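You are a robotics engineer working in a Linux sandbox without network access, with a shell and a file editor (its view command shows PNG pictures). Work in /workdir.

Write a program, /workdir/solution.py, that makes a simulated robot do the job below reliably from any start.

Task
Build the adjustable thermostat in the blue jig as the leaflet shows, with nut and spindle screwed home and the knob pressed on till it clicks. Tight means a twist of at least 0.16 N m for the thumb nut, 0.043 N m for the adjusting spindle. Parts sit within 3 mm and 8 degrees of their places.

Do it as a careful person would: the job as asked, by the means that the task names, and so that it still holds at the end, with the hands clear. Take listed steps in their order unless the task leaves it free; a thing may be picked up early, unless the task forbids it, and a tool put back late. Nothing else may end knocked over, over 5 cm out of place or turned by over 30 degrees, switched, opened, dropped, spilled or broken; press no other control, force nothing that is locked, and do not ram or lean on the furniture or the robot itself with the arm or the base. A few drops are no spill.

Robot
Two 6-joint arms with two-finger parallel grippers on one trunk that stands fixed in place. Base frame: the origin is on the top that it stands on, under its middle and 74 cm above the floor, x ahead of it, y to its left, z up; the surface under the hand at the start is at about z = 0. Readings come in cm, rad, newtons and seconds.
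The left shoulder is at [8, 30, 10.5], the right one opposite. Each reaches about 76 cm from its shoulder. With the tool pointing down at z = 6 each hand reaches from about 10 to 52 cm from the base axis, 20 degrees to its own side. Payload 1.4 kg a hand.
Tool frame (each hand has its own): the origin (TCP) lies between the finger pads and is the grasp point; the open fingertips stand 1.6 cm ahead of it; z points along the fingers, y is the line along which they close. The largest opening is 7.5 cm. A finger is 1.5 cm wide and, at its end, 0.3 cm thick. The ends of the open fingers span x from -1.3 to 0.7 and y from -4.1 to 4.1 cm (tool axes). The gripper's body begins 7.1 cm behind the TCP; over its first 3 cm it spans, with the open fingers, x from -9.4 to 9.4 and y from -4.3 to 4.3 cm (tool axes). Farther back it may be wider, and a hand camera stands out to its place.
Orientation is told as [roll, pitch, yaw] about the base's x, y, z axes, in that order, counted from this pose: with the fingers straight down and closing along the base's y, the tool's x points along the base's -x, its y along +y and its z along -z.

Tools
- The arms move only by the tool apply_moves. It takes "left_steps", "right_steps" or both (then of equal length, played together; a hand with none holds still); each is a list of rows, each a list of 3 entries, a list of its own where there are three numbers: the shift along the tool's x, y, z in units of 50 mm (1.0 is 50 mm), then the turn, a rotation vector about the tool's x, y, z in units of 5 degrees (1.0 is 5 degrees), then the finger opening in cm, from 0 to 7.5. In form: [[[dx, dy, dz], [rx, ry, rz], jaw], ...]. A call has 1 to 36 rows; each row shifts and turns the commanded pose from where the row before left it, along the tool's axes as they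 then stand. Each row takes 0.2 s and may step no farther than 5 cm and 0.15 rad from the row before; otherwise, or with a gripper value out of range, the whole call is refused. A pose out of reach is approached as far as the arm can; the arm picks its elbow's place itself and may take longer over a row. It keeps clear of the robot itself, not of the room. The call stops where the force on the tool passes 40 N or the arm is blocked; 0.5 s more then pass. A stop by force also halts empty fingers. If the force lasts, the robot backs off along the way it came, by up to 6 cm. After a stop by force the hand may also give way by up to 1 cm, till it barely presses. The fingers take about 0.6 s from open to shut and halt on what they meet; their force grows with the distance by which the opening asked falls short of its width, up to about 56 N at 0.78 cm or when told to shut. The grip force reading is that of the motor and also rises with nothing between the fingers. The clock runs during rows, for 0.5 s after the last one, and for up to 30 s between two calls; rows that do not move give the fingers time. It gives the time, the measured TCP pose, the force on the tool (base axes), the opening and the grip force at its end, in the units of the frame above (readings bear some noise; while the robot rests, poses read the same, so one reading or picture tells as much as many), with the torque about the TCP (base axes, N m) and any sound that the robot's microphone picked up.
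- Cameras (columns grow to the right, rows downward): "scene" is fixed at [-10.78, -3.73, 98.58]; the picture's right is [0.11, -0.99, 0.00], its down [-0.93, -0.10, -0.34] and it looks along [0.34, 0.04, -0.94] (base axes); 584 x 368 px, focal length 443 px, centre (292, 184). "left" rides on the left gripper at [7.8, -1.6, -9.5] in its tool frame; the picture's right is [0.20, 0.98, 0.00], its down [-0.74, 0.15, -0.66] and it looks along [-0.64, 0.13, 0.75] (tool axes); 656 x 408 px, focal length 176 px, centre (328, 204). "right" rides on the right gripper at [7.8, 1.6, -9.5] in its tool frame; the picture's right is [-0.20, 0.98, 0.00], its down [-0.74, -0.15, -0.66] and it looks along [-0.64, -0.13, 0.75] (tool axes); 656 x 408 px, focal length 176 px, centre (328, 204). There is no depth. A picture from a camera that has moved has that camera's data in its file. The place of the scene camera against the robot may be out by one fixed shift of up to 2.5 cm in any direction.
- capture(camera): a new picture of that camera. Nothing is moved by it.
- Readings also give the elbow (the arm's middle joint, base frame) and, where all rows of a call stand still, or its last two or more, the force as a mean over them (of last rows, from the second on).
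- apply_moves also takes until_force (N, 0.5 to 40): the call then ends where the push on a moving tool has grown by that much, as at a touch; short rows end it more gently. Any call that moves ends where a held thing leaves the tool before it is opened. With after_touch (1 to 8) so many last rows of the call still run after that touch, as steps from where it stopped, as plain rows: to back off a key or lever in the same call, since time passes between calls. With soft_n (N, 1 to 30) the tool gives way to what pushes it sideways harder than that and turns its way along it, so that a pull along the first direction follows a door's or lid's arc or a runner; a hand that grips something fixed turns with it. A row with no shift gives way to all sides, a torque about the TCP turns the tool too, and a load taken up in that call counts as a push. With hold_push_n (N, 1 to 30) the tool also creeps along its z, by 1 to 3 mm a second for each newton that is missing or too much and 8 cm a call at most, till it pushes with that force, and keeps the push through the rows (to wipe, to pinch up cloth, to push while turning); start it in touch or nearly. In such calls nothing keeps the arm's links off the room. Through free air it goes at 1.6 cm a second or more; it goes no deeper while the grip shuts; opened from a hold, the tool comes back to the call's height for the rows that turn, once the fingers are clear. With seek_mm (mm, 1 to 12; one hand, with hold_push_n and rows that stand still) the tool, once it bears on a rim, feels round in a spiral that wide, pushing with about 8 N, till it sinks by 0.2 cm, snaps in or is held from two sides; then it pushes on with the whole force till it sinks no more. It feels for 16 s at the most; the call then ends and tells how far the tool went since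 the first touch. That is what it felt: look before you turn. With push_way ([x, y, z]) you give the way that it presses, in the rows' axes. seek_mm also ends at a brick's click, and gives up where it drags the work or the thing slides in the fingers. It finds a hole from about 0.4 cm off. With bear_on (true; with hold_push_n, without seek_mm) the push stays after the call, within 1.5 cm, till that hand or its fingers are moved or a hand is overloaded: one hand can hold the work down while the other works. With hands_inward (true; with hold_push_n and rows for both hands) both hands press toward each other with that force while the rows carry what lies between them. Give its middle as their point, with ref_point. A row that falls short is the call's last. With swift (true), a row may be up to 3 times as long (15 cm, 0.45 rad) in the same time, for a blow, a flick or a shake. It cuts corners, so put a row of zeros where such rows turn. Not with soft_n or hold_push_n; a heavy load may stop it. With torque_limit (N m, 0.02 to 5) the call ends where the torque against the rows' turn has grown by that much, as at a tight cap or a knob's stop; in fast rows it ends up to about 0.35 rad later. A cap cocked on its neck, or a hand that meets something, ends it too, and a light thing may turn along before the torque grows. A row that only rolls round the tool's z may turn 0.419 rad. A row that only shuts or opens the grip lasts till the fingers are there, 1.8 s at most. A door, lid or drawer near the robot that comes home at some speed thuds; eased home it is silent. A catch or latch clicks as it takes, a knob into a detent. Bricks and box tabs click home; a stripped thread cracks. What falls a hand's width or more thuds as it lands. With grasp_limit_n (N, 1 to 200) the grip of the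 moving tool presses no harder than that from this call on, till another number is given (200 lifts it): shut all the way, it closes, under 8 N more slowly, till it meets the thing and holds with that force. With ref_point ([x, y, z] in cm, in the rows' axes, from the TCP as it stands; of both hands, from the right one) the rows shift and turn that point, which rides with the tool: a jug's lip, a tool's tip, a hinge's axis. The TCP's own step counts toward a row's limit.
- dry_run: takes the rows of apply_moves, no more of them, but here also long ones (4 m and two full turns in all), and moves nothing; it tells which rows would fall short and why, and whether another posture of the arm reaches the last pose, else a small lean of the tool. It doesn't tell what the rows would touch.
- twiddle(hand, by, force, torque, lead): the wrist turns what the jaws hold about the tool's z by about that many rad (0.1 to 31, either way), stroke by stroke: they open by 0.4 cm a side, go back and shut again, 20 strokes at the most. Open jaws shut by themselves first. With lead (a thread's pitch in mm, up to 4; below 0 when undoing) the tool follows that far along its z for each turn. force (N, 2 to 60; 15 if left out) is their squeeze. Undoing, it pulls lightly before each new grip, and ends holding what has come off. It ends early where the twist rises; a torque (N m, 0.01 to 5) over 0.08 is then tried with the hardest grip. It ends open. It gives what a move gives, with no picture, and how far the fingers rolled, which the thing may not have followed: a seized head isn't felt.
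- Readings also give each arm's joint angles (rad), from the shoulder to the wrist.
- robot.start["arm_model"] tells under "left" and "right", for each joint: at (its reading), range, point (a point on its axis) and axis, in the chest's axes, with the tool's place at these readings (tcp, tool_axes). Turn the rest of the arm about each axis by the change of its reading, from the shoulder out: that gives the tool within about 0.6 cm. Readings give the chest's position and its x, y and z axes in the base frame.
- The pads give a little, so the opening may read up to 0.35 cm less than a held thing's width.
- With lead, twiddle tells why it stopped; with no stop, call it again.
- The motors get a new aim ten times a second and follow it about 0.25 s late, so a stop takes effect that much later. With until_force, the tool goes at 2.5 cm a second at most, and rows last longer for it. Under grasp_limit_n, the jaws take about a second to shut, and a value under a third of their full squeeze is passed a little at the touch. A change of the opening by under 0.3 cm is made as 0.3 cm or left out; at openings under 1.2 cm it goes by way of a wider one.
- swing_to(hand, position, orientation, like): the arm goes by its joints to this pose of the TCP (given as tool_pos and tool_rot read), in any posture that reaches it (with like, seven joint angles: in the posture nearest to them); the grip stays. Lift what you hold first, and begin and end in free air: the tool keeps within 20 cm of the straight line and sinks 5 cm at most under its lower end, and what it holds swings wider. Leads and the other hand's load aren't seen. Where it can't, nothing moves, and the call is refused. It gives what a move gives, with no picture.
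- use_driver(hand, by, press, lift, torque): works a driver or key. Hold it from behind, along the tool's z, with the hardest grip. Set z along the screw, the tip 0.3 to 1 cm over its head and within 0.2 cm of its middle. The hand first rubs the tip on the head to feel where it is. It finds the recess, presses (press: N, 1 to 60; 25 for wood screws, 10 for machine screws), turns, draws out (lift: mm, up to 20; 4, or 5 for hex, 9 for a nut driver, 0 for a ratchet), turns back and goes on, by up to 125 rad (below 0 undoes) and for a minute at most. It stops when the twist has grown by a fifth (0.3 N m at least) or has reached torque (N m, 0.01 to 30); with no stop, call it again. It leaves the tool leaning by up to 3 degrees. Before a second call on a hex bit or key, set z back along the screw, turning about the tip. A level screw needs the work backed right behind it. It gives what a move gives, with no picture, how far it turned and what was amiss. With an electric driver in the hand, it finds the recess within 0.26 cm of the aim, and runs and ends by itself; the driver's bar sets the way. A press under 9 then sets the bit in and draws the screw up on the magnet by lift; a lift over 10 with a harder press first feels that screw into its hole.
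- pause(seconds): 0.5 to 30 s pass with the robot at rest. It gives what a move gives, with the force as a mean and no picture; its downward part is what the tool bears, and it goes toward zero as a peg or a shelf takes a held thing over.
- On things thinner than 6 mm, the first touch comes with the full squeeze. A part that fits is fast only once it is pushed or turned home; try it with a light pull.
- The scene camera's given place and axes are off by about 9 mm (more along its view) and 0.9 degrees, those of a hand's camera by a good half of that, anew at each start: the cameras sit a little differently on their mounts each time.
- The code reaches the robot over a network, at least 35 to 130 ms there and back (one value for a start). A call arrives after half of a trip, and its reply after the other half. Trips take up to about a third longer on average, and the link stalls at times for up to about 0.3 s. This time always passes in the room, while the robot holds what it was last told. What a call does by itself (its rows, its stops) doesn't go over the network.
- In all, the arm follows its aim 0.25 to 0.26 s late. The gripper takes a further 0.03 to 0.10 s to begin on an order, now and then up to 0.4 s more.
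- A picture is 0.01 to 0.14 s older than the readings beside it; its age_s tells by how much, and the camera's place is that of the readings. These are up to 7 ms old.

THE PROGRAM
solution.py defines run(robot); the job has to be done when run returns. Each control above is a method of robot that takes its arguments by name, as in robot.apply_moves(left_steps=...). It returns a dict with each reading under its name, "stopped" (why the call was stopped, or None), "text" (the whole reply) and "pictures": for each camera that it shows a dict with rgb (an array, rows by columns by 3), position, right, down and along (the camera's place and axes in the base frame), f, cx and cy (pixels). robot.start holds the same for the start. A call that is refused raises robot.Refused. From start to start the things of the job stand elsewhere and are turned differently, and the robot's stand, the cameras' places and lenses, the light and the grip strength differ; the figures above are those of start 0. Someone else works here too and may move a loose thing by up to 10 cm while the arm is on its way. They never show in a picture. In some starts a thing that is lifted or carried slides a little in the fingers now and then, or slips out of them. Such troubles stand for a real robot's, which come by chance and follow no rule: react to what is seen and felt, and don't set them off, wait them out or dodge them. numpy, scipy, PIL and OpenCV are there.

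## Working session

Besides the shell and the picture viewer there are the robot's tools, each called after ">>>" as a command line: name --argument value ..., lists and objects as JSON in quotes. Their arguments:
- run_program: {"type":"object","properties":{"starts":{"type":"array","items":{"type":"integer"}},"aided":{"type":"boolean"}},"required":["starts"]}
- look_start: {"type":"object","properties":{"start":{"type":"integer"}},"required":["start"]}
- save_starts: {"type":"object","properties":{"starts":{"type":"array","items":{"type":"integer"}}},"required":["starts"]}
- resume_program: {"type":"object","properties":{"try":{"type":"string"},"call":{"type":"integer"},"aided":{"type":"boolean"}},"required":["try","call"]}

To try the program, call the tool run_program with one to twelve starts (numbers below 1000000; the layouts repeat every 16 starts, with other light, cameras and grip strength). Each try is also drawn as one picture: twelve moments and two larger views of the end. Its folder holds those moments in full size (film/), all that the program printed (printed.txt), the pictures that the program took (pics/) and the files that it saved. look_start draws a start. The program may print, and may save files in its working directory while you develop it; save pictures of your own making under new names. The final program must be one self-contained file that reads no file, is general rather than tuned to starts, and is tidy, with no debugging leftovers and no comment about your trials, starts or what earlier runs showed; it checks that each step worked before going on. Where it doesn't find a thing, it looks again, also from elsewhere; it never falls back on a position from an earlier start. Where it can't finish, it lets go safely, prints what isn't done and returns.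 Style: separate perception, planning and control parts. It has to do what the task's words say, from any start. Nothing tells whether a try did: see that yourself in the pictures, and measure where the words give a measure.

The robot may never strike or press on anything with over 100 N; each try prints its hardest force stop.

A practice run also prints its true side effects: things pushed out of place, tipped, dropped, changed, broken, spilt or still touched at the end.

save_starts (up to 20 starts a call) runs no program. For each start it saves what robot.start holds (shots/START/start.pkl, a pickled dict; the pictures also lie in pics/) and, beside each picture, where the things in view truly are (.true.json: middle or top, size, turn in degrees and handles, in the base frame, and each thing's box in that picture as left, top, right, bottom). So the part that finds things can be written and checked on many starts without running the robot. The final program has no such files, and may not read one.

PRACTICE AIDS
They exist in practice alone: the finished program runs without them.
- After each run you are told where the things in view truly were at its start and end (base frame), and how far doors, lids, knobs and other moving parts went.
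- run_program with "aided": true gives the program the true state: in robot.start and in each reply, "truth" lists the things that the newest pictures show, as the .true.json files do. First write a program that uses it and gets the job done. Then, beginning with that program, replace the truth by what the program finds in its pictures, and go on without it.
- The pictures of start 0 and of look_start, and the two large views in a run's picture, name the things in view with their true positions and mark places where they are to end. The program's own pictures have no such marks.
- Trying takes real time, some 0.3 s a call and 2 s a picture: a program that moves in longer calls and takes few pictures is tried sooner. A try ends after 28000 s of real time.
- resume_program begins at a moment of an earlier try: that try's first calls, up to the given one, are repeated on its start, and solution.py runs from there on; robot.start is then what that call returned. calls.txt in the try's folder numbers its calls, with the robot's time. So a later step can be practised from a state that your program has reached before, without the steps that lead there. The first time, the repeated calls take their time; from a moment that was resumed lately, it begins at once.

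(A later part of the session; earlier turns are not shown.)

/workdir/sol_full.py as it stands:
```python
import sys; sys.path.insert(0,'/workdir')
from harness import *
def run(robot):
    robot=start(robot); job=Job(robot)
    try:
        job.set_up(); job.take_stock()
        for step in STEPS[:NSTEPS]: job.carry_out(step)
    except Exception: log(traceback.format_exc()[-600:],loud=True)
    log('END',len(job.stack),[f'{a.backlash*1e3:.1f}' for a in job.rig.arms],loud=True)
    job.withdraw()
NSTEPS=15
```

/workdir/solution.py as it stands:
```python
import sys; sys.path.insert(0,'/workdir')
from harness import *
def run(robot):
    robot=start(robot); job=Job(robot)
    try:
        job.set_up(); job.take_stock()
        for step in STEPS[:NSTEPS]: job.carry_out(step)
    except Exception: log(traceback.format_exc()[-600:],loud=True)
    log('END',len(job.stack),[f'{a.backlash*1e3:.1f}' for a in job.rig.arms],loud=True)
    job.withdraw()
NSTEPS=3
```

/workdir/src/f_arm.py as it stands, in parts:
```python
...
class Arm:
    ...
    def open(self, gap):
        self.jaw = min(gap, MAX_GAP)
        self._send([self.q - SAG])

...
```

```bash
cd /workdir && cat runs/028_start4/log.txt | grep -v "settle\|  look" | cut -c1-260 | head -120
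```

```text
[5 4s] fingers left 7.50 0.93 [ 7.54 -2.02 -9.67] [0.7 0.3 0.2 2.6 4.7 2.1]
[7 4s] fingers left 4.00 0.96 [ 7.55 -2.01 -9.66] [0.3 0.2 0.2 2.  2.2 1.2]
[9 5s] fingers left 1.29 0.94 [ 7.56 -1.97 -9.67] [0.2 0.2 0.2 1.8 1.2 0.9]
[14 9s] fingers right 7.50 0.89 [ 8.26  2.01 -9.09] [0.6 0.3 0.2 2.8 4.1 2.2]
[16 9s] fingers right 4.00 0.91 [ 8.24  2.04 -9.08] [0.3 0.2 0.2 2.2 2.  1.3]
[18 10s] fingers right 1.29 0.92 [ 8.25  2.   -9.08] [0.2 0.2 0.2 2.  1.3 1. ]
[46 38s] SCENERY True 3.9s {'jig': array([22.33, 11.17]), 'board': array([26.19, -8.84]), 'rack': array([26.94, 31.16])} [(array([42.2 , 11.82]), -101), (array([ 42.95, -60.26]), -91)]
[48 40s] route left 1 0.2s [23.3 13.1 13.4]
[48 40s] viewpoint left 1.8s [22.74 16.07  1.  ] [ 7.18  5.49 18.61]
[53 44s] route left 2 0.1s [32.2 35.3 13.6]
[53 44s] viewpoint left 0.5s [31.43 30.02  1.  ] [-9.93  3.4  18.62]
[58 48s] route left 1 0.1s [10.8  7.1 15.1]
[58 48s] viewpoint left 0.4s [9.94 3.62 1.  ] [ 8.21 12.31 18.91]
[62 52s] objection 1 left hand would fall short: row 1 (row 1: joint 4 at its end (1 is at the shoulder); short by 20.4 cm and 1.571 rad; another posture of the arm reaches the last pose)
[63 53s] route left 2 0.1s [16.4 44.3 14.6]
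[63 53s] viewpoint left 0.5s [17.45 36.04  1.  ] [-6.79  0.64 21.63]
[69 58s] route left 3 0.1s [46.6 30.1 13.4]
[69 58s] viewpoint left 0.5s [42.38 32.12  1.  ] [ 0.86  8.7  17.69]
[75 63s] route left 2 0.1s [27.2 -1.  14.5]
[75 63s] viewpoint left 0.5s [23.64  1.78  1.  ] [-2.56  7.4  17.16]
[79 66s] route left 0 0.3s [-10.4  26.   13.6]
[80 67s] route left 0 0.4s [-8.5 27.3 14.1]
[82 67s] route left 4 0.4s [-7.2 28.9 14. ]
[82 67s] viewpoint left 1.7s [-0.15 31.68  1.  ] [-2.33  4.96 21.49]
[87 73s] route left 0 0.3s [  9.7 -13.1  13.3]
[88 73s] route left 0 0.4s [  8.7 -14.6  13.4]
[89 74s] route left 0 0.4s [  7.3 -15.6  14.2]
[90 74s] route left 0 0.4s [10.7 -1.3 13.1]
[91 75s] route left 0 0.3s [ 11.2 -13.   15.7]
[92 75s] route left 0 0.4s [16.6 -4.5 13.5]
[93 76s] objection 1 left hand would fall short: row 1 (row 1: the arm would meet the robot's body; short by 23.2 cm and 0.733 rad; another posture of the arm reaches the last pose)
[93 76s] route left 0 0.4s [  3.9 -18.4  14.1]
[94 76s] route left 0 0.3s [  9.7 -12.7  15.4]
[94 76s] viewpoint left 4.4s [ 3.14 -4.34  1.  ] None
[95 77s] route left 0 0.4s [ 12.8 -14.2  14.1]
[96 78s] route left 0 0.4s [13.4 -9.  13.3]
[97 78s] route left 0 0.4s [13.1 -6.9 14.7]
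[98 79s] route left 0 0.3s [11.8 -4.8 15.1]
[99 79s] objection 1 left hand would fall short: row 1 (row 1: the arm would meet the robot's body; short by 19.1 cm and 0.157 rad; another posture of the arm reaches the last pose)
[99 79s] route left 0 0.4s [ 0.6 -8.5 13.6]
[100 80s] route left 0 0.4s [ 11.6 -10.5  14.8]
[101 80s] route left 0 0.4s [ 12.  -10.3  15.1]
[102 81s] objection 1 left hand would fall short: row 1 (row 1: the arm would meet the robot's body; short by 18.9 cm and 0.75 rad; another posture of the arm reaches the last pose)
[102 81s] route left 0 0.4s [  5.4 -14.8  14.1]
[102 81s] viewpoint left 4.6s [ 3.14 -4.34  1.  ] None
[103 81s] objection 1 left hand would fall short: row 1 (row 1: joint 4 at its end (1 is at the shoulder); short by 21.2 cm and 0.942 rad; another posture of the arm reaches the last pose)
[103 82s] route left 0 0.3s [18.5 26.3 14.3]
[104 82s] objection 1 left hand would fall short: row 1 (row 1: joint 4 at its end (1 is at the shoulder); short by 23.0 cm and 0.75 rad; another posture of the arm reaches the last pose)
[104 82s] route left 0 0.3s [20.2 26.3 13.6]
[105 82s] objection 1 left hand would fall short: row 1 (row 1: joint 4 at its end (1 is at the shoulder); short by 17.4 cm and 0.925 rad; another posture of the arm reaches the last pose)
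[105 83s] route left 0 0.3s [16.  19.8 13.8]
[106 83s] objection 1 left hand would fall short: row 1 (row 1: joint 4 at its end (1 is at the shoulder); short by 25.9 cm and 1.047 rad; another posture of the arm reaches the last pose)
[106 83s] route left 0 0.3s [22.9 26.5 14.5]
[107 83s] objection 1 left hand would fall short: row 1 (row 1: joint 4 at its end (1 is at the shoulder); short by 18.2 cm and 1.012 rad; another posture of the arm reaches the last pose)
[107 84s] route left 0 0.3s [14.2 18.1 15.3]
[108 84s] route left 0 0.3s [ 7.4 15.8 15.1]
[109 84s] objection 1 left hand would fall short: row 1 (row 1: joint 4 at its end (1 is at the shoulder); short by 22.0 cm and 1.012 rad; another posture of the arm reaches the last pose)
[109 85s] route left 0 0.3s [19.2 29.7 15.7]
[110 85s] objection 1 left hand would fall short: row 1 (row 1: joint 4 at its end (1 is at the shoulder); short by 24.5 cm and 1.047 rad; another posture of the arm reaches the last pose)
[110 85s] route left 0 0.3s [21.4 32.  15. ]
[110 85s] viewpoint left 4.1s [11.69 29.37  1.  ] None
[111 86s] objection 1 left hand would fall short: row 1 (row 1: joint 4 at its end (1 is at the shoulder); short by 21.5 cm and 0.75 rad; another posture of the arm reaches the last pose)
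[111 86s] route left 0 0.3s [18.7 28.  13.5]
[112 86s] objection 1 left hand would fall short: row 1 (row 1: joint 4 at its end (1 is at the shoulder); short by 21.2 cm and 0.873 rad; another posture of the arm reaches the last pose)
[113 86s] route left 4 0.4s [18.3 21.5 14.2]
[113 86s] viewpoint left 1.3s [11.69 29.37  1.  ] [ 5.11  0.04 22.72]
[119 92s] route left 1 0.1s [13.8  6.7 14.1]
[119 92s] viewpoint left 0.4s [2.49 1.88 1.  ] [ 5.52 10.76 22.36]
[124 95s] route left 1 0.1s [15.7 22.7 13.4]
[124 95s] viewpoint left 0.4s [ 5.65 27.33  1.  ] [ 2.74 -8.15 21.87]
[129 98s] route left 1 0.1s [25.6  5.9 14.2]
[129 98s] viewpoint left 0.4s [22.62 10.68  1.  ] [-4.65  3.86 17.77]
[133 101s] route left 1 0.2s [43.  30.  28.2]
[137 104s] route right 1 0.1s [ 38.5 -23.1  14.5]
[137 104s] viewpoint right 0.4s [ 33.45 -22.9    1.  ] [-4.05  4.67 20.47]
[142 107s] route right 1 0.1s [ 16.5 -24.7  13.5]
[142 107s] viewpoint right 0.5s [ 17.36 -25.79   1.  ] [-9.21  8.42 17.98]
[146 109s] route right 1 0.1s [  3.8 -14.   14.2]
[146 109s] viewpoint right 0.5s [  1.03 -20.75   1.  ] [-5.73  2.62 21.27]
[151 112s] route right 2 0.1s [ 51.8 -22.8  14.4]
[151 112s] viewpoint right 0.4s [ 49.44 -21.9    1.  ] [-8.59  1.37 18.76]
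[157 116s] route right 1 0.1s [ 23.1 -26.9  13.4]
[157 116s] viewpoint right 0.4s [ 17.16 -32.59   1.  ] [ 3.14 -3.12 20.77]
[162 120s] route right 1 0.1s [31.8 13.9 13.6]
[162 120s] viewpoint right 0.4s [22.6  10.95  1.  ] [ 6.68 -8.8  15.95]
[167 124s] route right 2 0.1s [11.3  2.6 16.2]
[167 124s] viewpoint right 0.4s [ 1.93 -1.26  1.  ] [14.11 -5.77 21.54]
[172 127s] route right 1 0.1s [13.   2.7 14.3]
[172 127s] viewpoint right 0.4s [2.59 0.96 1.  ] [ 5.08 -0.01 24.35]
[177 130s] route right 1 0.1s [ 18.3 -24.3  14. ]
[177 130s] viewpoint right 0.4s [  7.44 -27.17   1.  ] [ 4.83 10.59 20.7 ]
[181 133s] route right 1 0.2s [ 43.1 -30.2  27.9]
[185 137s] route left 1 0.1s [23.2  8.3 13.7]
[185 137s] viewpoint left 0.4s [22.65 10.89  1.  ] [-5.69  7.64 15.96]
[188 142s] IDENT bracket 21 2.1s ['1.29', '1.13', '0.56'] 0 [ 9.85 12.63  0.01] 89/0 T[9.9, 12.4, 2.1] 90/0 z[0.0, 4.2]
[188 144s] IDENT bridge 21 1.9s ['1.12', '1.04', '0.69'] 2 [34.34 33.88  1.43] -81/0 T[34.5, 31.4, 1.8] -81/0 z[1.4, 2.1]
[188 146s] IDENT bimetal 21 1.6s ['1.39', '1.11', '0.95'] 0 [20.52 32.88  1.47] -91/5 T[20.4, 30.8, 1.8] -90/0 z[1.4, 2.1]
[188 147s] IDENT copper 21 1.1s ['1.27', '1.07', '0.93'] 0 [24.62 30.45  1.42] -90/4 T[24.5, 30.1, 1.6] -90/0 z[1.4, 1.8]
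[188 148s] IDENT brass 21 1.0s ['1.22', '0.94', '0.83'] 0 [29.4  31.48  1.43] -99/2 T[29.2, 30.7, 1.4] -99/0 z[1.1, 1.6]
[188 150s] IDENT spindle 21 1.8s ['1.14', '0.89', '0.62'] 0 [31.37 19.57  0.9 ] -74/90 T[32.0, 17.4, 0.9] 108/90 z[0.0, 1.8]
[188 151s] IDENT spacer 21 0.9s ['1.35', '1.27', '1.25'] 0 [ 20.35 -13.29   2.42] -0/0 T[20.5, -13.4, 2.7] -90/0 z[2.4, 3.0]
[188 152s] IDENT spacer 21 0.9s ['1.27', '1.25', '0.89'] 0 [20.36 -4.45  2.41] 0/0 T[20.5, -4.6, 2.7] -90/0 z[2.4, 3.0]
[188 152s] IDENT spacer 21 0.8s ['1.25', '0.48', '0.38'] 0 [27.3  -8.18  1.61] -0/0 T[27.5, -8.2, 1.9] -105/0 z[1.6, 2.2]
[188 153s] IDENT ring 21 0.9s ['1.14', '0.73', '0.31'] 0 [ 25.21 -13.3    2.41] 0/0 T[25.3, -13.4, 2.6] -90/0 z[2.4, 2.8]
[188 154s] IDENT nut 21 0.6s ['1.40', '0.81', '0.78'] 0 [30.94  4.54  0.  ] -0/0 T[31.0, 4.5, 0.6] 163/0 z[0.0, 1.2]
[188 155s] IDENT knob 21 1.6s ['1.39', '0.30'] 0 [ 38.92 -20.92   0.  ] 0/0 T[39.0, -20.9, 0.9] -50/0 z[0.0, 1.7]
[188 156s] IDENT washer 21 0.9s ['1.35', '0.89', '0.61'] 0 [25.15 -4.52  2.4 ] 0/0 T[25.3, -4.6, 2.5] -90/0 z[2.4, 2.6]
[188 158s] IDENT tube 21 1.3s ['1.15', '0.58', '0.44'] 0 [ 27.71 -18.96   0.01] 67/0 T[28.0, -19.0, 1.0] 158/0 z[0.0, 2.1]
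[188 158s] IDENT pin 21 0.7s ['1.23', '0.76', '0.65'] 0 [15.    3.13 -0.  ] 0/0 T[15.0, 3.0, 0.7] 84/0 z[0.0, 1.3]
[190 165s] route left 1 0.1s [43.4 37.3  4.9]
[190 165s] viewpoint left 6.2s [34.66 31.3   1.  ] [-1.14  8.13 11.02]
[195 168s] route left 1 0.1s [39.6 24.1  4.8]
[195 168s] viewpoint left 0.5s [34.75 31.    1.  ] [-4.87 -5.04 11.34]
[197 172s] IDENT bridge 23 2.5s ['1.20', '1.02', '0.75'] 0 [34.33 33.9   1.44] -81/0 T[34.5, 31.4, 1.8] -81/0 z[1.4, 2.1]
[197 172s] CHECKPOINT 0 call 197
[198 173s] route left 1 0.9s [42.9 30.  28.2]
[288 182s] transfer bracket [ 9.85 12.63  0.01] 7.2s 88 12 1.59 left contact [-2.1   0.45  1.57] toolz [-0.17  0.   -0.99] toolx [ 0.99 -0.01 -0.17] [-0.99  0.01 -0.17]
[290 182s] route left 1 0.1s [ 9.6 10.5  7.2]
[310 195s] shut 0.42 22.90
[315 199s] PICKED bracket left 0.42 T[9.8, 12.5, 5.0] 90/1 z[2.8, 7.1]
```

```bash
cd /workdir && cat runs/028_start4/log.txt | grep -v "settle\|  look\|route\|objection" | cut -c1-260 | sed -n '/PICKED bracket/,$p'; grep -c HOOKERROR runs/028_start4/log.txt
```

```text
[315 199s] PICKED bracket left 0.42 T[9.8, 12.5, 5.0] 90/1 z[2.8, 7.1]
[321 206s] viewpoint right 0.3s [22.51 11.68  2.46] [ -3.16 -10.63  13.62]
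[343 225s] LOWER bracket True 0.01
[349 230s] EXAMINE bracket 0.84/917x2 1.36 [0.5 0.2 -0.2|-0 0 -0] tilt 0.0 T[22.5, 11.0, 4.0] -90/0 z[1.9, 6.1]
[349 230s] DONE bracket T[22.5, 11.0, 4.0] -90/0 z[1.9, 6.1] T[22.5, 11.0, 4.0] -90/0 z[1.9, 6.1]
[349 230s] CHECKPOINT 1 call 349
[435 242s] transfer bimetal [20.53 32.82  1.44] 6.8s 80 0 0.86 left contact [-0.79 -0.   -0.3 ] toolz [ 0.03  0.17 -0.99] toolx [0.   0.99 0.17] [0.01 0.99 0.17]
[455 254s] shut 1.76 16.30
[460 259s] PICKED bimetal left 1.76 T[20.5, 30.8, 4.8] -89/1 z[4.4, 5.2]
[462 262s] viewpoint right 0.1s [22.52 12.29  6.25] None
[462 262s] viewpoint right 0.1s [22.52 12.29  6.25] None
[467 266s] RELOCATE bimetal 1 0.85 -> 0.92/184 [-0.1 -0.2 0.0|-30 0 6] HELD[0 -2 -1|2/2]
[500 294s] LOWER bimetal True 0.06
[505 297s] EXAMINE bimetal 0.82/168x1 1.32 [-0.5 0.3 -0.2|0 -8 16] tilt 0.5 T[22.5, 11.2, 2.8] -90/0 z[2.4, 3.1]
[505 297s] DONE bimetal T[22.5, 11.2, 2.8] -90/0 z[2.4, 3.1] T[22.5, 11.0, 4.0] -90/0 z[1.9, 6.1]
[505 297s] CHECKPOINT 2 call 505
[531 303s] transfer pin [15.01  3.12 -0.  ] 2.6s 23 0 0.51 right contact [0.12 0.45 0.75] toolz [ 0.04  0.16 -0.99] toolx [-0.25 -0.95 -0.17] [-0.5  -0.85 -0.17]
[546 313s] shut 0.28 23.40
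[552 319s] PICKED pin right 0.28 T[15.1, 3.1, 3.8] 85/1 z[3.2, 4.5]
[555 323s] viewpoint left 0.8s [22.58  9.1   3.22] None
[558 324s] viewpoint left 1.5s [22.58  9.1   3.22] [-3.79 15.76  9.94]
[608 372s] MOVED bimetal [ 22.5  11.2   2.8 -90.    0. ] -> [ 22.5  11.2   2.8 -89.    6. ]
[608 372s] LOWER pin True -0.06
[614 377s] MOVED bimetal [ 22.5  11.2   2.8 -89.    6. ] -> [ 22.5  11.2   2.8 -89.    0. ]
[619 380s] viewpoint left 0.4s [22.59  9.1   3.15] [-4.99  1.7   6.33]
[623 383s] viewpoint left 0.7s [22.59  9.1   3.15] [ 6.14 -1.28  7.36]
[627 388s] EXAMINE pin 0.85/118x4 1.37 [-0.1 -0.3 -0.2|21 -13 1306] tilt 1.3 T[22.6, 9.0, 3.2] 71/0 z[2.6, 3.9]
[627 388s] DONE pin T[22.6, 9.0, 3.2] 71/0 z[2.6, 3.9] T[22.5, 11.0, 4.0] -90/0 z[1.9, 6.1]
[627 388s] CHECKPOINT 3 call 627
[627 388s] END 3 ['1.2', '1.3']
0
```

```bash
cd /workdir && cat src/h_plan.py src/g_scene.py
```

```text
from g_scene import *
# =============================================================================
# Planning: grips, viewpoints and routes
# =============================================================================

Grip = collections.namedtuple("Grip", "hand width lean spare")
Transfer = collections.namedtuple("Transfer", "merit arm hold width goal")

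ALONG, ACROSS, QUARTERS = (0, np.pi), (np.pi / 2, -np.pi / 2), np.arange(4) * np.pi / 2
ANY_TURN = np.arange(24) * np.pi / 12
# Where the pads may meet each part: x, z, how far the fingertips reach past that, the width, the hand's yaws.
CONTACTS = {
    "bracket": [(STUD_X, 2.3, 0.8, 0.49, QUARTERS), (3.3, 2.1, 0.7, 1.2, ALONG), (3.3, 2.1, 0.7, 0.69, ACROSS)],
    "bimetal": [(x, 0.06, 0.38, 1.8, ALONG) for x in (-0.65, -0.45, -0.2, 0.3)],
    "copper": [(x, 0.06, 0.36, 1.8, ALONG) for x in (0.0, 0.3, 0.55)],
    "brass": [(x, 0.06, 0.36, 1.8, ALONG) for x in (0.15, 0.4, 0.65)],
    "bridge": [(x, 0.1, 0.55, 1.8, ALONG) for x in (2.2, 2.5, 2.8, 3.1, 3.4)],
    "tube": [(0, 1.55, 0.5, 0.85, (0,))], "pin": [(0, 1.0, 0.33, 0.4, (0,))],
    "spacer": [(0, 0.42, 0.33, 2.21, (0,))], "ring": [(0, 0.25, 0.25, 2.42, (0,))],
    "washer": [(0, 0.09, 0.15, 1.41, (0,))], "nut": [(0, 0.9, 0.45, 2.4, (0,))],
    "knob": [(0, 0.9, 0.6, 2.56, (0,))], "spindle": [(0, 2.5, 0.42, 1.8, (0,))],
}
# Poorer holds, for a part that lies where there is no room for the others.
SPARE_CONTACTS = {
    "bimetal": [(x, 0.06, 0.38, 1.38 - 0.054 * x, ALONG) for x in (1.9, 2.2, 2.5)] + [(0, 0.06, 0.12, 1.8, ALONG)],
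    "copper": [(-2.3, 0.06, 0.4, 0.65, ALONG), (0.3, 0.06, 0.12, 1.8, ALONG)],
    "brass": [(-2.3, 0.06, 0.4, 0.81, ALONG), (0.4, 0.06, 0.12, 1.8, ALONG)],
    "bridge": [(x, 0.1, bite, 1.8, ALONG) for x, bite in ((2.2, 0.3), (3.4, 0.3), (2.8, 0.16))],
}
PAD_PLACE = {"nut": 0.0, "spindle": 0.0, "knob": 0.0, "pin": 0.4, "tube": 0.25}      # along the tool's x
PARKED = np.array([0.0, -0.5, 2.2, 0.05, np.pi / 2, 0.0])
LEANS = (0.0, 0.17, -0.17, 0.35, -0.35, 0.52, -0.52)
STEEP_LEANS = tuple(sign * np.pi / 36 * k for k in range(9, 15) for sign in (1, -1))
FLAT_LEANS = tuple(sign * np.pi / 2 + lean for lean in LEANS for sign in (1, -1))
SPARE_GAP = 0.8       # how much wider than a part the fingers open
ROUTE_MARGIN = 1.5
ARM_MARGIN = 2.5      # how much more room the arms leave each other
STRANGER_HEIGHT = 9.5       # how tall things are taken to be that do not belong to the kit


def raised(poses, height):
    return pose(height * UP) @ poses


def turns_of(name):
    """The turns about its axis that leave a part as it was."""
    return ANY_TURN if name in ROUND else QUARTERS if name == "tube" else np.zeros(1)


def finger_room(points, gap):
    """How near points in the tool frame come to the fingers."""
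    return min(shape.distance(points - [0, side * gap / 2, 0], 1.0).min(initial=1.0)
               for shape, side in zip(FINGERS, (1, -1)))


def in_sight(solids, eye, points):
    """Which of the points none of the solids hides from the eye."""
    return first_hits(solids, eye, unit(points - eye))[0] > np.linalg.norm(points - eye, axis=1) - 0.12


@functools.cache
def grips_for(name, leans):
    """Hand poses in the part's frame at which the fingers meet nothing but the contact."""
    grips = []
    for contact, lean in itertools.product(CONTACTS[name] + SPARE_CONTACTS.get(name, []), leans):
        x, z, bite, width, yaws = contact
        to_low_corner = 0.0 if name == "spindle" else -0.35 * np.clip(lean / 0.3, -1, 1)
        on_pad = np.clip(PAD_PLACE.get(name, 0.12) + to_low_corner, TIP_FAR + 0.25, TIP_NEAR - 0.32)
        for yaw in yaws:
            hand = pose((x, 0, z), turn(yaw * UP) @ turn((0, lean, 0)) @ TOOL_DOWN)
            hand = hand @ pose((-on_pad, 0, bite - TIP))
            if finger_room(carry(inverse(hand), SHAPES[name].edges[:, :3]), width + 0.1) > 0:
                grips.append(Grip(hand, width, lean, contact in SPARE_CONTACTS.get(name, [])))
    return grips


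class Planner:
    """Finds postures and routes that keep the arms clear of the table, its things and each other."""

    def __init__(self, scene):
        self.scene, self.random = scene, np.random.default_rng(1)
        self.whim = 0.0      # how far chance sways the choice of a grip, so that one that failed is not kept to

    # ---- room ----

    def _gaps(self, points, things, within):
        """Each point's distance from the table and the things, up to a limit."""
        flat = points.reshape(-1, 3)
        beside, above = at_cells(self.scene.to_strangers, flat), flat[:, 2] - STRANGER_HEIGHT
        gaps = np.minimum(np.minimum(flat[:, 2], within), np.hypot(beside, np.maximum(above, 0)) - 0.5)
        tree = cKDTree(flat, balanced_tree=False, compact_nodes=False)
        for thing in things:
            near = tree.query_ball_point(thing.middle, thing.shape.radius + within)
            if near:
                gaps[near] = np.minimum(gaps[near], thing.shape.distance(carry(inverse(thing.world), flat[near]), within))
        return gaps.reshape(points.shape[:-1])

    def _arm_room(self, arm, postures, company=None):
        """The room around the arm's links, with the other arm as it is or in each posture of `company`."""
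        balls, other = arm.balls(postures), self.scene.rig.other(arm)
        hand, links = slice(len(HAND_BALLS) + 1), slice(len(HAND_BALLS), OWN_BASE.start)

        def apart(first, first_radii, second, second_radii):
            distance = np.linalg.norm(first[..., :, None, :] - second[..., None, :, :], axis=-1)
            return (distance - first_radii[:, None] - second_radii).min((-1, -2))
        return np.min([(self._gaps(balls[..., links, :], self.scene.leaflets, 8.0) - BALL_RADII[links]).min(-1),
                       (np.linalg.norm(balls[..., :2], axis=-1) - BALL_RADII).min(-1) - 4.0,
                       apart(balls[..., hand, :], BALL_RADII[hand], balls[..., OWN_BASE, :], BALL_RADII[OWN_BASE]),
                       *(apart(balls, BALL_RADII + ARM_MARGIN, other.balls(q), BALL_RADII) for q in company or [other.q])], axis=0)

    def _things(self, but=None):
        held = [arm.load for arm in self.scene.rig.arms]
        return [thing for thing in self.scene.things + self.scene.leaflets if thing is not but and thing not in held]

    def room(self, arm, postures):
        """The room around the arm, its hand and its load in each posture."""
        points = hand_points(np.ceil(arm.gap * 2) / 2)[::2]
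        if arm.load:
            points = np.vstack([points, carry(arm.load.local, arm.load.shape.edges[::12, :3])])
        gaps = self._gaps(carry_all(arm.hand_pose(postures), points), self._things(), 2 * ROUTE_MARGIN)
        return np.minimum(gaps.min(-1), self._arm_room(arm, postures))

    def _hand_room(self, hand, gap, things):
        """The room around a hand at work; parts of it that are far from the tips need more."""
        points = hand_points(round(gap, 1))
        outer = (self._gaps(carry(hand, points), things, 2.0) - 0.06 * (TIP - points[:, 2])).min()
        near = [carry(inverse(hand) @ thing.world, thing.shape.edges[::2, :3]) for thing in things
                if np.linalg.norm(thing.middle - hand[:3, 3]) < thing.shape.radius + 7]
        return min(outer, finger_room(np.vstack(near), gap)) if near else outer

    # ---- grips ----

    @staticmethod
    def _is_allowed(arm, hand):
        """Whether the robot lets the hand work there, with some play towards the arm's own foot."""
        nearer = pose(0.8 * unit((arm.foot.place - hand[:3, 3]) * [1, 1, 0]) - 0.4 * UP) @ hand
        return arm.may_take(arm.posture(nearer)[0])

    def stance(self, arm, grip, part, places, rise):
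        """The best of the part's poses to work at with this grip, as (merit, pose), or None."""
        hands, things, best = places @ grip.hand, self._things(part), None
        postures, margins = arm.posture(np.array([hands, raised(hands, rise)]))
        level = np.abs(hands[:, 2, 1]) < 0.1 + (tilt_of(places[0]) < 1)
        usable = np.flatnonzero((margins.min(0) > 0.045) & level & (hands[:, 2, 2] < -0.3))
        if not len(usable):
            return None
        room = self._arm_room(arm, postures, [PARKED]).min(0)
        ease = np.minimum(margins.min(0), 0.3) - 0.04 * np.abs(postures[0, :, 5]) + 0.08 * np.minimum(room - 4.0, 0)
        ease -= self.whim * self.random.random(len(ease))
        for k in sorted(usable, key=lambda k: -ease[k]):
            if room[k] < -2.5 or (best and ease[k] + 0.8 < best[0] + 0.02):
                continue
            touching, hovering = (self._hand_room(raised(hands[k], lift), grip.width + SPARE_GAP, things)
                                  for lift in (0.0, 0.5))
            sights = carry(places[k], part.shape.edges[::8, :3])
            seen = in_sight(things, carry(hands[k], arm.camera.local[:3, 3]) - 3.0 * UP, sights).mean()
            merit = ease[k] + 1.5 * min(touching, 0.2) + min(hovering, 0.5) - 1.5 * (1 - seen)
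            if touching > -0.11 and hovering > 0.12 and (best is None or merit > best[0]):
                if room[k] > 5.5 or self._is_allowed(arm, hands[k]):
                    best = (merit, places[k])
        return best

    def transfer(self, part, start, goal, rise):
        """The best way to take the part from its start to the goal in one grip, or None."""
        turns = np.array([pose(rotation=angle) for angle in turns_of(part.name)])
        lying = sum(tilt_of(where) > 1 for where in (start, goal))
        leans, best = (LEANS, STEEP_LEANS, FLAT_LEANS)[lying], None
        for grip, arm in itertools.product(grips_for(part.name, leans), self.scene.rig.arms):
            awkward = 0.8 * abs(abs(grip.lean) - lying * np.pi / 4) + 0.8 * grip.spare
            if best and 2.2 - awkward < best.merit:
                continue
            pick = self.stance(arm, grip, part, start @ turns, 2.0)
            place = pick and self.stance(arm, grip, part, goal @ turns, rise)
            if place and (best is None or pick[0] + place[0] - awkward > best.merit):
                spin = inverse(start) @ pick[1]
                best = Transfer(pick[0] + place[0] - awkward, arm, spin @ grip.hand, grip.width, place[1] @ inverse(spin))
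        return best

    def free_spots(self, part, attitude, near):
        """Poses of the part on the open table, roughly in the order of their distance from a point."""
        rest = stencil(part.name, attitude).rest
        rest = pose(-carry(rest, part.shape.middle) * [1, 1, 0]) @ rest
        taken = footprint([*self._things(part), self.scene.trunk]) | (self.scene.to_strangers < 3)
        cells = CELLS[~grown(taken, part.shape.radius + 2.5) & (CELLS[..., 0] > 10) & (CELLS[..., 0] < 45)]
        order = np.argsort(np.linalg.norm(cells - near[:2], axis=1) * self.random.uniform(1, 4, len(cells)))
        return (pose((*cell, 0), self.random.uniform(-np.pi, np.pi)) @ rest for cell in cells[order[:40]])

    def relay(self, part, goal, rise):
        """A transfer to a spot on the table from which a second one reaches the goal, or None."""
        attitude, options = "lying" if tilt_of(part.world) > 1 else "upright", []
        for spot in self.free_spots(part, attitude, (2 * goal[:3, 3] + part.place) / 3):
            second = self.transfer(part, spot, goal, rise)
            first = second and self.transfer(part, part.world, spot, 2.0)
            if first:
                options.append((first.merit + 2 * second.merit, first))
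            if len(options) > 2:
                break
        return max(options, key=lambda option: option[0])[1] if options else None

    def stroke(self, hand):
        """The arm that can best roll round this upright hand's axis, and the hand's turns in a clockwise stroke."""
        options = []
        for arm in self.scene.rig.arms:
            outward = hand[:2, 3] - arm.foot.place[:2]
            angles = yaw_of(hand @ pose(rotation=TOOL_DOWN)) - np.arctan2(*outward[::-1]) + np.linspace(-1.9, 1.9, 17)
            turns = np.array([pose(rotation=angle) for angle in angles])
            margins = arm.posture(np.array([hand @ turns, raised(hand @ turns, 1.0)]))[1].min(0)
            options.append((np.minimum(margins, 0.3).sum() - 10 * (margins.min() < 0.04), arm, turns))
        return max(options, key=lambda option: option[0])[1:]

    # ---- viewpoints ----

    def viewpoint(self, arm, sights, distances, elevations, merit=None, company=()):
        """A route to a posture from which the arm's camera sees these points well, or None.

        `company` are poses that the other hand is going to take meanwhile."""
        count, uniform, target, other = 12000, self.random.uniform, sights.mean(0), self.scene.rig.other(arm)
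        azimuth, elevation = uniform(-np.pi, np.pi, count), uniform(*elevations, count)
        towards = np.c_[np.cos(elevation) * np.cos(azimuth), np.cos(elevation) * np.sin(azimuth), np.sin(elevation)]
        eyes = target + towards * uniform(*distances, count)[:, None]
        leans = Rotation.from_rotvec(self.random.normal(0, 0.45, (count, 3)) * [1, 1, 0]).as_matrix()
        cameras = np.tile(np.eye(4), (count, 1, 1))
        cameras[:, :3, :3] = leans @ turns_about(UP, uniform(-np.pi, np.pi, count)) @ TOOL_DOWN @ arm.camera.local[:3, :3]
        cameras[:, :3, 3] = eyes
        x, y, depth = np.einsum("na,nab->bn", target - eyes, cameras[:, :3, :3])
        postures, margins = arm.posture(cameras @ inverse(arm.camera.local))
        framed = (np.abs(x) < 1.2 * depth) & (np.abs(y) < 0.75 * depth)
        past_hand = (y < -0.4 * depth) | (np.abs(x) > (0.75 + 0.04 * arm.gap) * depth + 0.55 * y)
        usable = np.flatnonzero(framed & past_hand & (margins > 0.06))
        worth = -0.05 * np.linalg.norm(eyes - target, axis=1) - 0.03 * depth - 0.08 * np.abs(postures - arm.q).max(1)
        worth = worth + (merit(towards) if merit else 0)
        theirs = [other.q] + [other.posture(hand)[0] for hand in company]
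        usable = usable[self._arm_room(arm, postures[usable], theirs) > ROUTE_MARGIN]
        usable = usable[np.argsort(-worth[usable])[:400]]
        usable = usable[self.room(arm, postures[usable]) > ROUTE_MARGIN][:60] if len(usable) else usable
        standing = self._things() + [self.scene.trunk, *other.links, other.foot]
        moments = [standing + other.solids_at(hand) for hand in company or [other.hand.world]]
        for k in usable:
            local, own = carry(inverse(cameras[k]), sights), arm.solids_at(cameras[k] @ inverse(arm.camera.local))
            shown = (np.abs(local[:, :2]) < [1.6, 1.0] * local[:, 2:]).all(1) & in_sight(own, eyes[k], sights)
            worth[k] += 3.0 * np.mean([shown & in_sight(solids, eyes[k], sights) for solids in moments])
        for k in usable[np.argsort(-worth[usable])[:8]]:
            if "no clear posture" not in arm.objection(postures[k:k + 1]):
                route = self.route(arm, postures[k], 15)
                if route:
                    return route
        return None

    # ---- routes ----

    def _is_clear(self, arm, stations, margin):
        legs = [np.linspace(a, b, int(np.abs(b - a) @ [45, 45, 35, 25, 20, 12] / 2.0) + 2) for a, b in zip(stations, stations[1:])]
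        postures = np.vstack(legs)
        tips = arm.hand_pose(postures)[:, :3, 3]
        room, needed = self.room(arm, postures), margin
        for end in (0, -1):
            spare = min(0.7 * room[end], room[end] - 0.1) - 0.3 * (ROUTE_MARGIN - margin)
            needed = np.minimum(needed, spare + 0.1 * margin * np.linalg.norm(tips - tips[end], axis=1))
        ease = arm.kinematics.margin(postures)
        if (room < needed).any() or ease.min() < min(ease[0], ease[-1], 0.03) - 0.01:
            return False
        return not arm.objection(postures[np.linspace(1, len(postures) - 1, 24).astype(int)])

    def route(self, arm, goal, tries=150, margin=ROUTE_MARGIN):
        """Postures that lead the arm to the goal posture: straight, over the top, or by a random way."""
        start, back, limits = arm.q, -SHOULDER, arm.kinematics.range
        ways = [[start + back * lift] * (lift > 0) + [goal + back * sink] * (sink > 0)
                for lift, sink in itertools.product((0, 0.12, 0.25, 0.45), repeat=2)]
        ways.sort(key=lambda way: np.linalg.norm(np.diff([start, *way, goal], axis=0), axis=1).sum())
        for size in np.linspace(0.15, 0.7, tries):
            lift, sink = self.random.choice((0.1, 0.25), 2)
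            between = (start + goal) / 2 + back * 0.4 + self.random.normal(0, size, 6)
            ways.append([start + back * lift, np.clip(between, limits[:, 0] + 0.15, limits[:, 1] - 0.15), goal + back * sink])
        for way in ways:
            route = [*(np.clip(q, limits[:, 0] + 0.05, limits[:, 1] - 0.05) for q in way), goal]
            if self._is_clear(arm, [start, *route], margin):
                return route
        return None

    def way_out(self, arm):
        """A nearby posture with more room, which the arm reaches without coming nearer to anything; or None."""
        steps = self.random.normal(0, 0.07, (120, 1, 6)) * [1, 1, 1, 1.5, 1.5, 1]
        postures = arm.q + steps * np.array([0.0, 0.3, 0.65, 1.0])[:, None]
        room = np.minimum(self.room(arm, postures), 20 * arm.kinematics.margin(postures))
        for k in np.argsort(-room[:, -1])[:15]:
            if room[k].min() > room[k, 0] - 0.1 and not arm.objection(postures[k, 1:]):
                return postures[k, -1]
        return None
from f_arm import *
from d_find import *
# =============================================================================
# Perception: the scene
# =============================================================================

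SLIDE = np.array([0.4, 0.02, 0.3, 0.06, 0.18, 0.03])      # how a part may slide and turn between the pads


class Scene:
    """Everything that is known to be on the table, kept up to date from pictures."""

    def __init__(self, robot):
        self.belief = Belief()
        self.rig = Rig(robot, self.belief)
        self.fixtures, self.parts, self.leaflets = {}, [], []
        self.strangers = np.zeros(CELLS.shape[:2], bool)
        self.to_strangers = np.zeros(CELLS.shape[:2])      # till it has been seen, anything may stand anywhere
        self.trunk = Frame(np.eye(4), None, SHAPES["trunk"])

    @property
    def things(self):
        return [*self.fixtures.values(), *self.parts]

    @property
    def robot_solids(self):
        return [self.trunk] + [solid for arm in self.rig.arms for solid in arm.solids]

    def add_part(self, name, where):
        part = Frame(where, None, SHAPES[name], name)
        self.parts.append(part)
        self.rest(part, where, 0.2, 0.07)
        if name not in (*ROUND, "tube", "bracket"):
            self.belief.widen(part, spread((0, 0, 0.03), (0.02, 0.02, 0)))
        return part

    def rest(self, part, where, shift, angle, parent=None):
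        """Notes that the part lies level there, give or take so much sideways and about the vertical."""
        part.put(where, parent)
        spun = part.name in ROUND and tilt_of(where) < 0.5
        self.belief.reset(part, spread((shift, shift, 0.015), (0.004, 0.004, 1e-4 if spun else angle)), np.eye(3))

    # ---- following things ----

    def _fit(self, views, things, **options):
        sightings = []
        for view in views:
            back = inverse(view.camera.world)
            near = [thing for thing in things for middle in [carry(back, thing.middle)]
                    if middle[2] > -thing.shape.radius and np.linalg.norm(middle) < 20 + 4 * thing.shape.radius]
            sightings.append((view, near or things[:3]))
        robot = self.robot_solids if not views[0].solids else []
        return Fit(self.belief, sightings, self.things + self.leaflets + robot, **options)

    def _fit_hands(self, views, things):
        """Fits the views to things at rest; a hand whose view does not match gets a second try with more doubt."""
        before, fixtures = self.belief.snapshot(), list(self.fixtures.values())
        fit = self._fit(views, things)
        astray = [contour.view.camera.parent for contour in fit.contours
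                  for found, count in [contour.tally(fixtures)] if count > 50 and found < 0.65 * count]
        if astray:
            first = self.belief.snapshot()
            self.belief.restore(before)
            for hand in astray:
                self.belief.widen(hand, spread(0.4, 0.02))
            second = self._fit(views, things)
            if second.match(*fixtures) > fit.match(*fixtures) + 0.08:
                return second
            self.belief.restore(first)
        return fit

    def relocate(self, part, views, fit, pivot, doubt, lead=40):
        """Moves the part to where it shows plainly better than in this fit, within a doubt about a pivot."""
        best, need = self.belief.snapshot(), fit.evidence(part) + lead
        for where in fit.rivals(part, pivot, doubt):
            part.put(where, part.parent)
            self.belief.reset(part, spread(0.03, 0.015))
            trial = self._fit(views, [part], only=[part])
            if trial.evidence(part) > need and trial.match(part, faint=True) > 0.66:
                best, need, fit = self.belief.snapshot(), trial.evidence(part), trial
        self.belief.restore(best)
        return fit

    def fit(self, views, wary=False):
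        """Brings the belief in line with these views of the present moment: first the hands, then their loads.

        A load is suspected of having slid if it matches badly, or if one is `wary`."""
        loads = {arm.load: arm for arm in self.rig.arms if arm.load}
        fit = self._fit_hands(views, [thing for thing in self.things if thing not in loads])
        for part, arm in loads.items():
            held = self._fit(views, [part])
            if held.seen(part, faint=True) > 40 and (wary or held.match(part, faint=True) < 0.6):
                held = self.relocate(part, views, held, arm.hand.world @ pose((0.12, 0, TIP - 0.3)), SLIDE)
            fit.contours += held.contours
        return fit

    def look(self, *arms, wary=False):
        return self.fit([arm.view() for arm in arms], wary)

    @staticmethod
    def shown(fit, part):
        return fit.match(part) / CLARITY.get(part.name, 1.0)

    def fit_fingers(self, arm):
        """Finds how the camera sits on its hand from the fingers' outline."""
        return Fit(self.belief, [(arm.view(), arm.fingers)], arm.body).match(*arm.fingers)

    # ---- finding things ----

    def keep_view(self, arm):
        """A frozen view whose camera stays in the belief, so that it can be fitted later."""
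        view = arm.view().freeze(self.robot_solids)
        self.belief.reset(view.camera, spread(0.0, 0.0))
        self.belief.mix(view.camera, 0.0, arm.hand, twist_rates(arm.camera.local))
        self.belief.mix(view.camera, 1.0, arm.camera, np.eye(6))
        return view

    def frozen_views(self, *arms):
        views = [arm.view() for arm in arms]
        self.fit(views)
        return [view.freeze(self.robot_solids) for view in views]

    def still(self, arm):
        return Still(*self.frozen_views(arm), [*self.fixtures.values(), *self.leaflets])

    def measure(self, part, where, views):
        """Fits the part afresh to frozen views, starting from this pose."""
        self.rest(part, where, 0.04, 0.04, part.parent)
        lean = 0.06 if part.name == "pin" else 0.02
        self.belief.widen(part, spread((0, 0, 0.05), (lean, lean, 0)))
        return self._fit(views, [part])

    def find_scenery(self, views, least_match):
        """Finds the fixtures and the leaflets in kept views; the arms' faults come out with them."""
        fixtures = {name: Frame(np.eye(4), None, SHAPES[name], name) for name in LEVELS}
        for fixture in fixtures.values():
            self.belief.reset(fixture, spread((2, 2, 1e-3), (1e-4, 1e-4, 0.05)))
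        before = self.belief.snapshot()
        for _ in range(4):
            found = find_fixtures([Still(view) for view in views])
            if len(found) < len(fixtures):
                break
            self.belief.covariance = before[0].copy()
            for name, where in found.items():
                fixtures[name].put(where)
            fit = Fit(self.belief, [(view, list(fixtures.values())) for view in views])
            if min(fit.match(fixture) for fixture in fixtures.values()) > least_match:
                self.fixtures, self.leaflets = fixtures, find_leaflets([Still(view) for view in views])
                return True
        self.belief.restore(before)
        return False

    def identify(self, stills, name, attitudes, area, least_score):
        """Adds the part where the stills show it best; gives it, or None, and places that need a closer look."""
        for still in stills:
            still.blot_out(self.parts)
        places = resting_places(area, list(self.fixtures.values()), SHAPES[name].radius < 2)
        guesses = [Guess(score - 0.1 * at_cells(self.strangers, where[:3, 3]), where)
                   for score, where in guess_part(stills, name, attitudes, places, self.things + self.leaflets)]
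        guesses.sort(key=lambda guess: -guess.score)
        if not guesses or guesses[0].score < least_score:
            return None, [guess.where for guess in guesses[:2] if guess.score > POSSIBLE]
        best = guesses[0]
        rivals = [guess.where for guess in guesses[1:3] if guess.score > best.score - 0.12
                  and (name != "spacer" or np.linalg.norm(twist_between(guess.where, best.where)[:3]) < 2)]
        return self.add_part(name, best.where), [best.where, *rivals] if rivals or best.score < SURE else []

    def note_strangers(self, stills):
        for still in stills:
            still.blot_out(self.parts)
        self.strangers = find_strangers(stills, self.things + self.leaflets)
        self.to_strangers = distances_to(self.strangers)
```

```bash
cd /workdir && head -30 src/a_geometry.py && for f in src/*.py; do echo $f; head -3 $f; done
cat > build.py <<'E'
"""Joins src/*.py into one file."""
import glob,re,sys
out=[]
for f in sorted(glob.glob('/workdir/src/[a-i]_*.py')):
    t=open(f).read()
    t=re.sub(r'^from [a-i]_\w+ import \*\n','',t,flags=re.M)
    out.append(t.strip('\n'))
open(sys.argv[1] if len(sys.argv)>1 else '/workdir/final.py','w').write('\n\n\n'.join(out)+'\n')
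E
python3 build.py && python3 -c "import final" && wc final.py; cp sol_full.py solution.py; tail -2 solution.py
```

```text
"""Builds the adjustable thermostat in the blue jig.

Lengths are in cm, angles in rad, forces in N.  The file has four parts:
geometry (poses and solid models), perception (finding and measuring things in
pictures), control (moving the soft arms exactly) and planning (what to do).
"""
import collections
import contextlib
import copy
import functools
import itertools

import cv2
import numpy as np
from scipy.spatial import cKDTree
from scipy.spatial.transform import Rotation
from scipy.special import ndtr

# =============================================================================
# Geometry: poses
# =============================================================================

UP = np.array([0.0, 0.0, 1.0])
TOOL_DOWN = np.diag([-1.0, 1.0, -1.0])


def unit(v):
    v = np.asarray(v, float)
    return v / np.maximum(np.linalg.norm(v, axis=-1, keepdims=True), 1e-12)

src/a_geometry.py
"""Builds the adjustable thermostat in the blue jig.

Lengths are in cm, angles in rad, forces in N.  The file has four parts:
src/b_models.py
from a_geometry import *
# =============================================================================
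# Geometry: the kit and the hand
src/c_fit.py
from b_models import *
# =============================================================================
# Perception: what is known, and how well
src/d_find.py
from c_fit import *
# =============================================================================
# Perception: finding things on the table
src/e_kinematics.py
from c_fit import *
# =============================================================================
# Control: an arm's kinematics
src/f_arm.py
from e_kinematics import *
# =============================================================================
# Control: moving the soft arms
src/g_scene.py
from f_arm import *
from d_find import *
# =============================================================================
src/h_plan.py
from g_scene import *
# =============================================================================
# Planning: grips, viewpoints and routes
src/i_job.py
from h_plan import *
# =============================================================================
# Planning: the job, step by step
  2490  15196 131010 final.py
    job.withdraw()
NSTEPS=15
```

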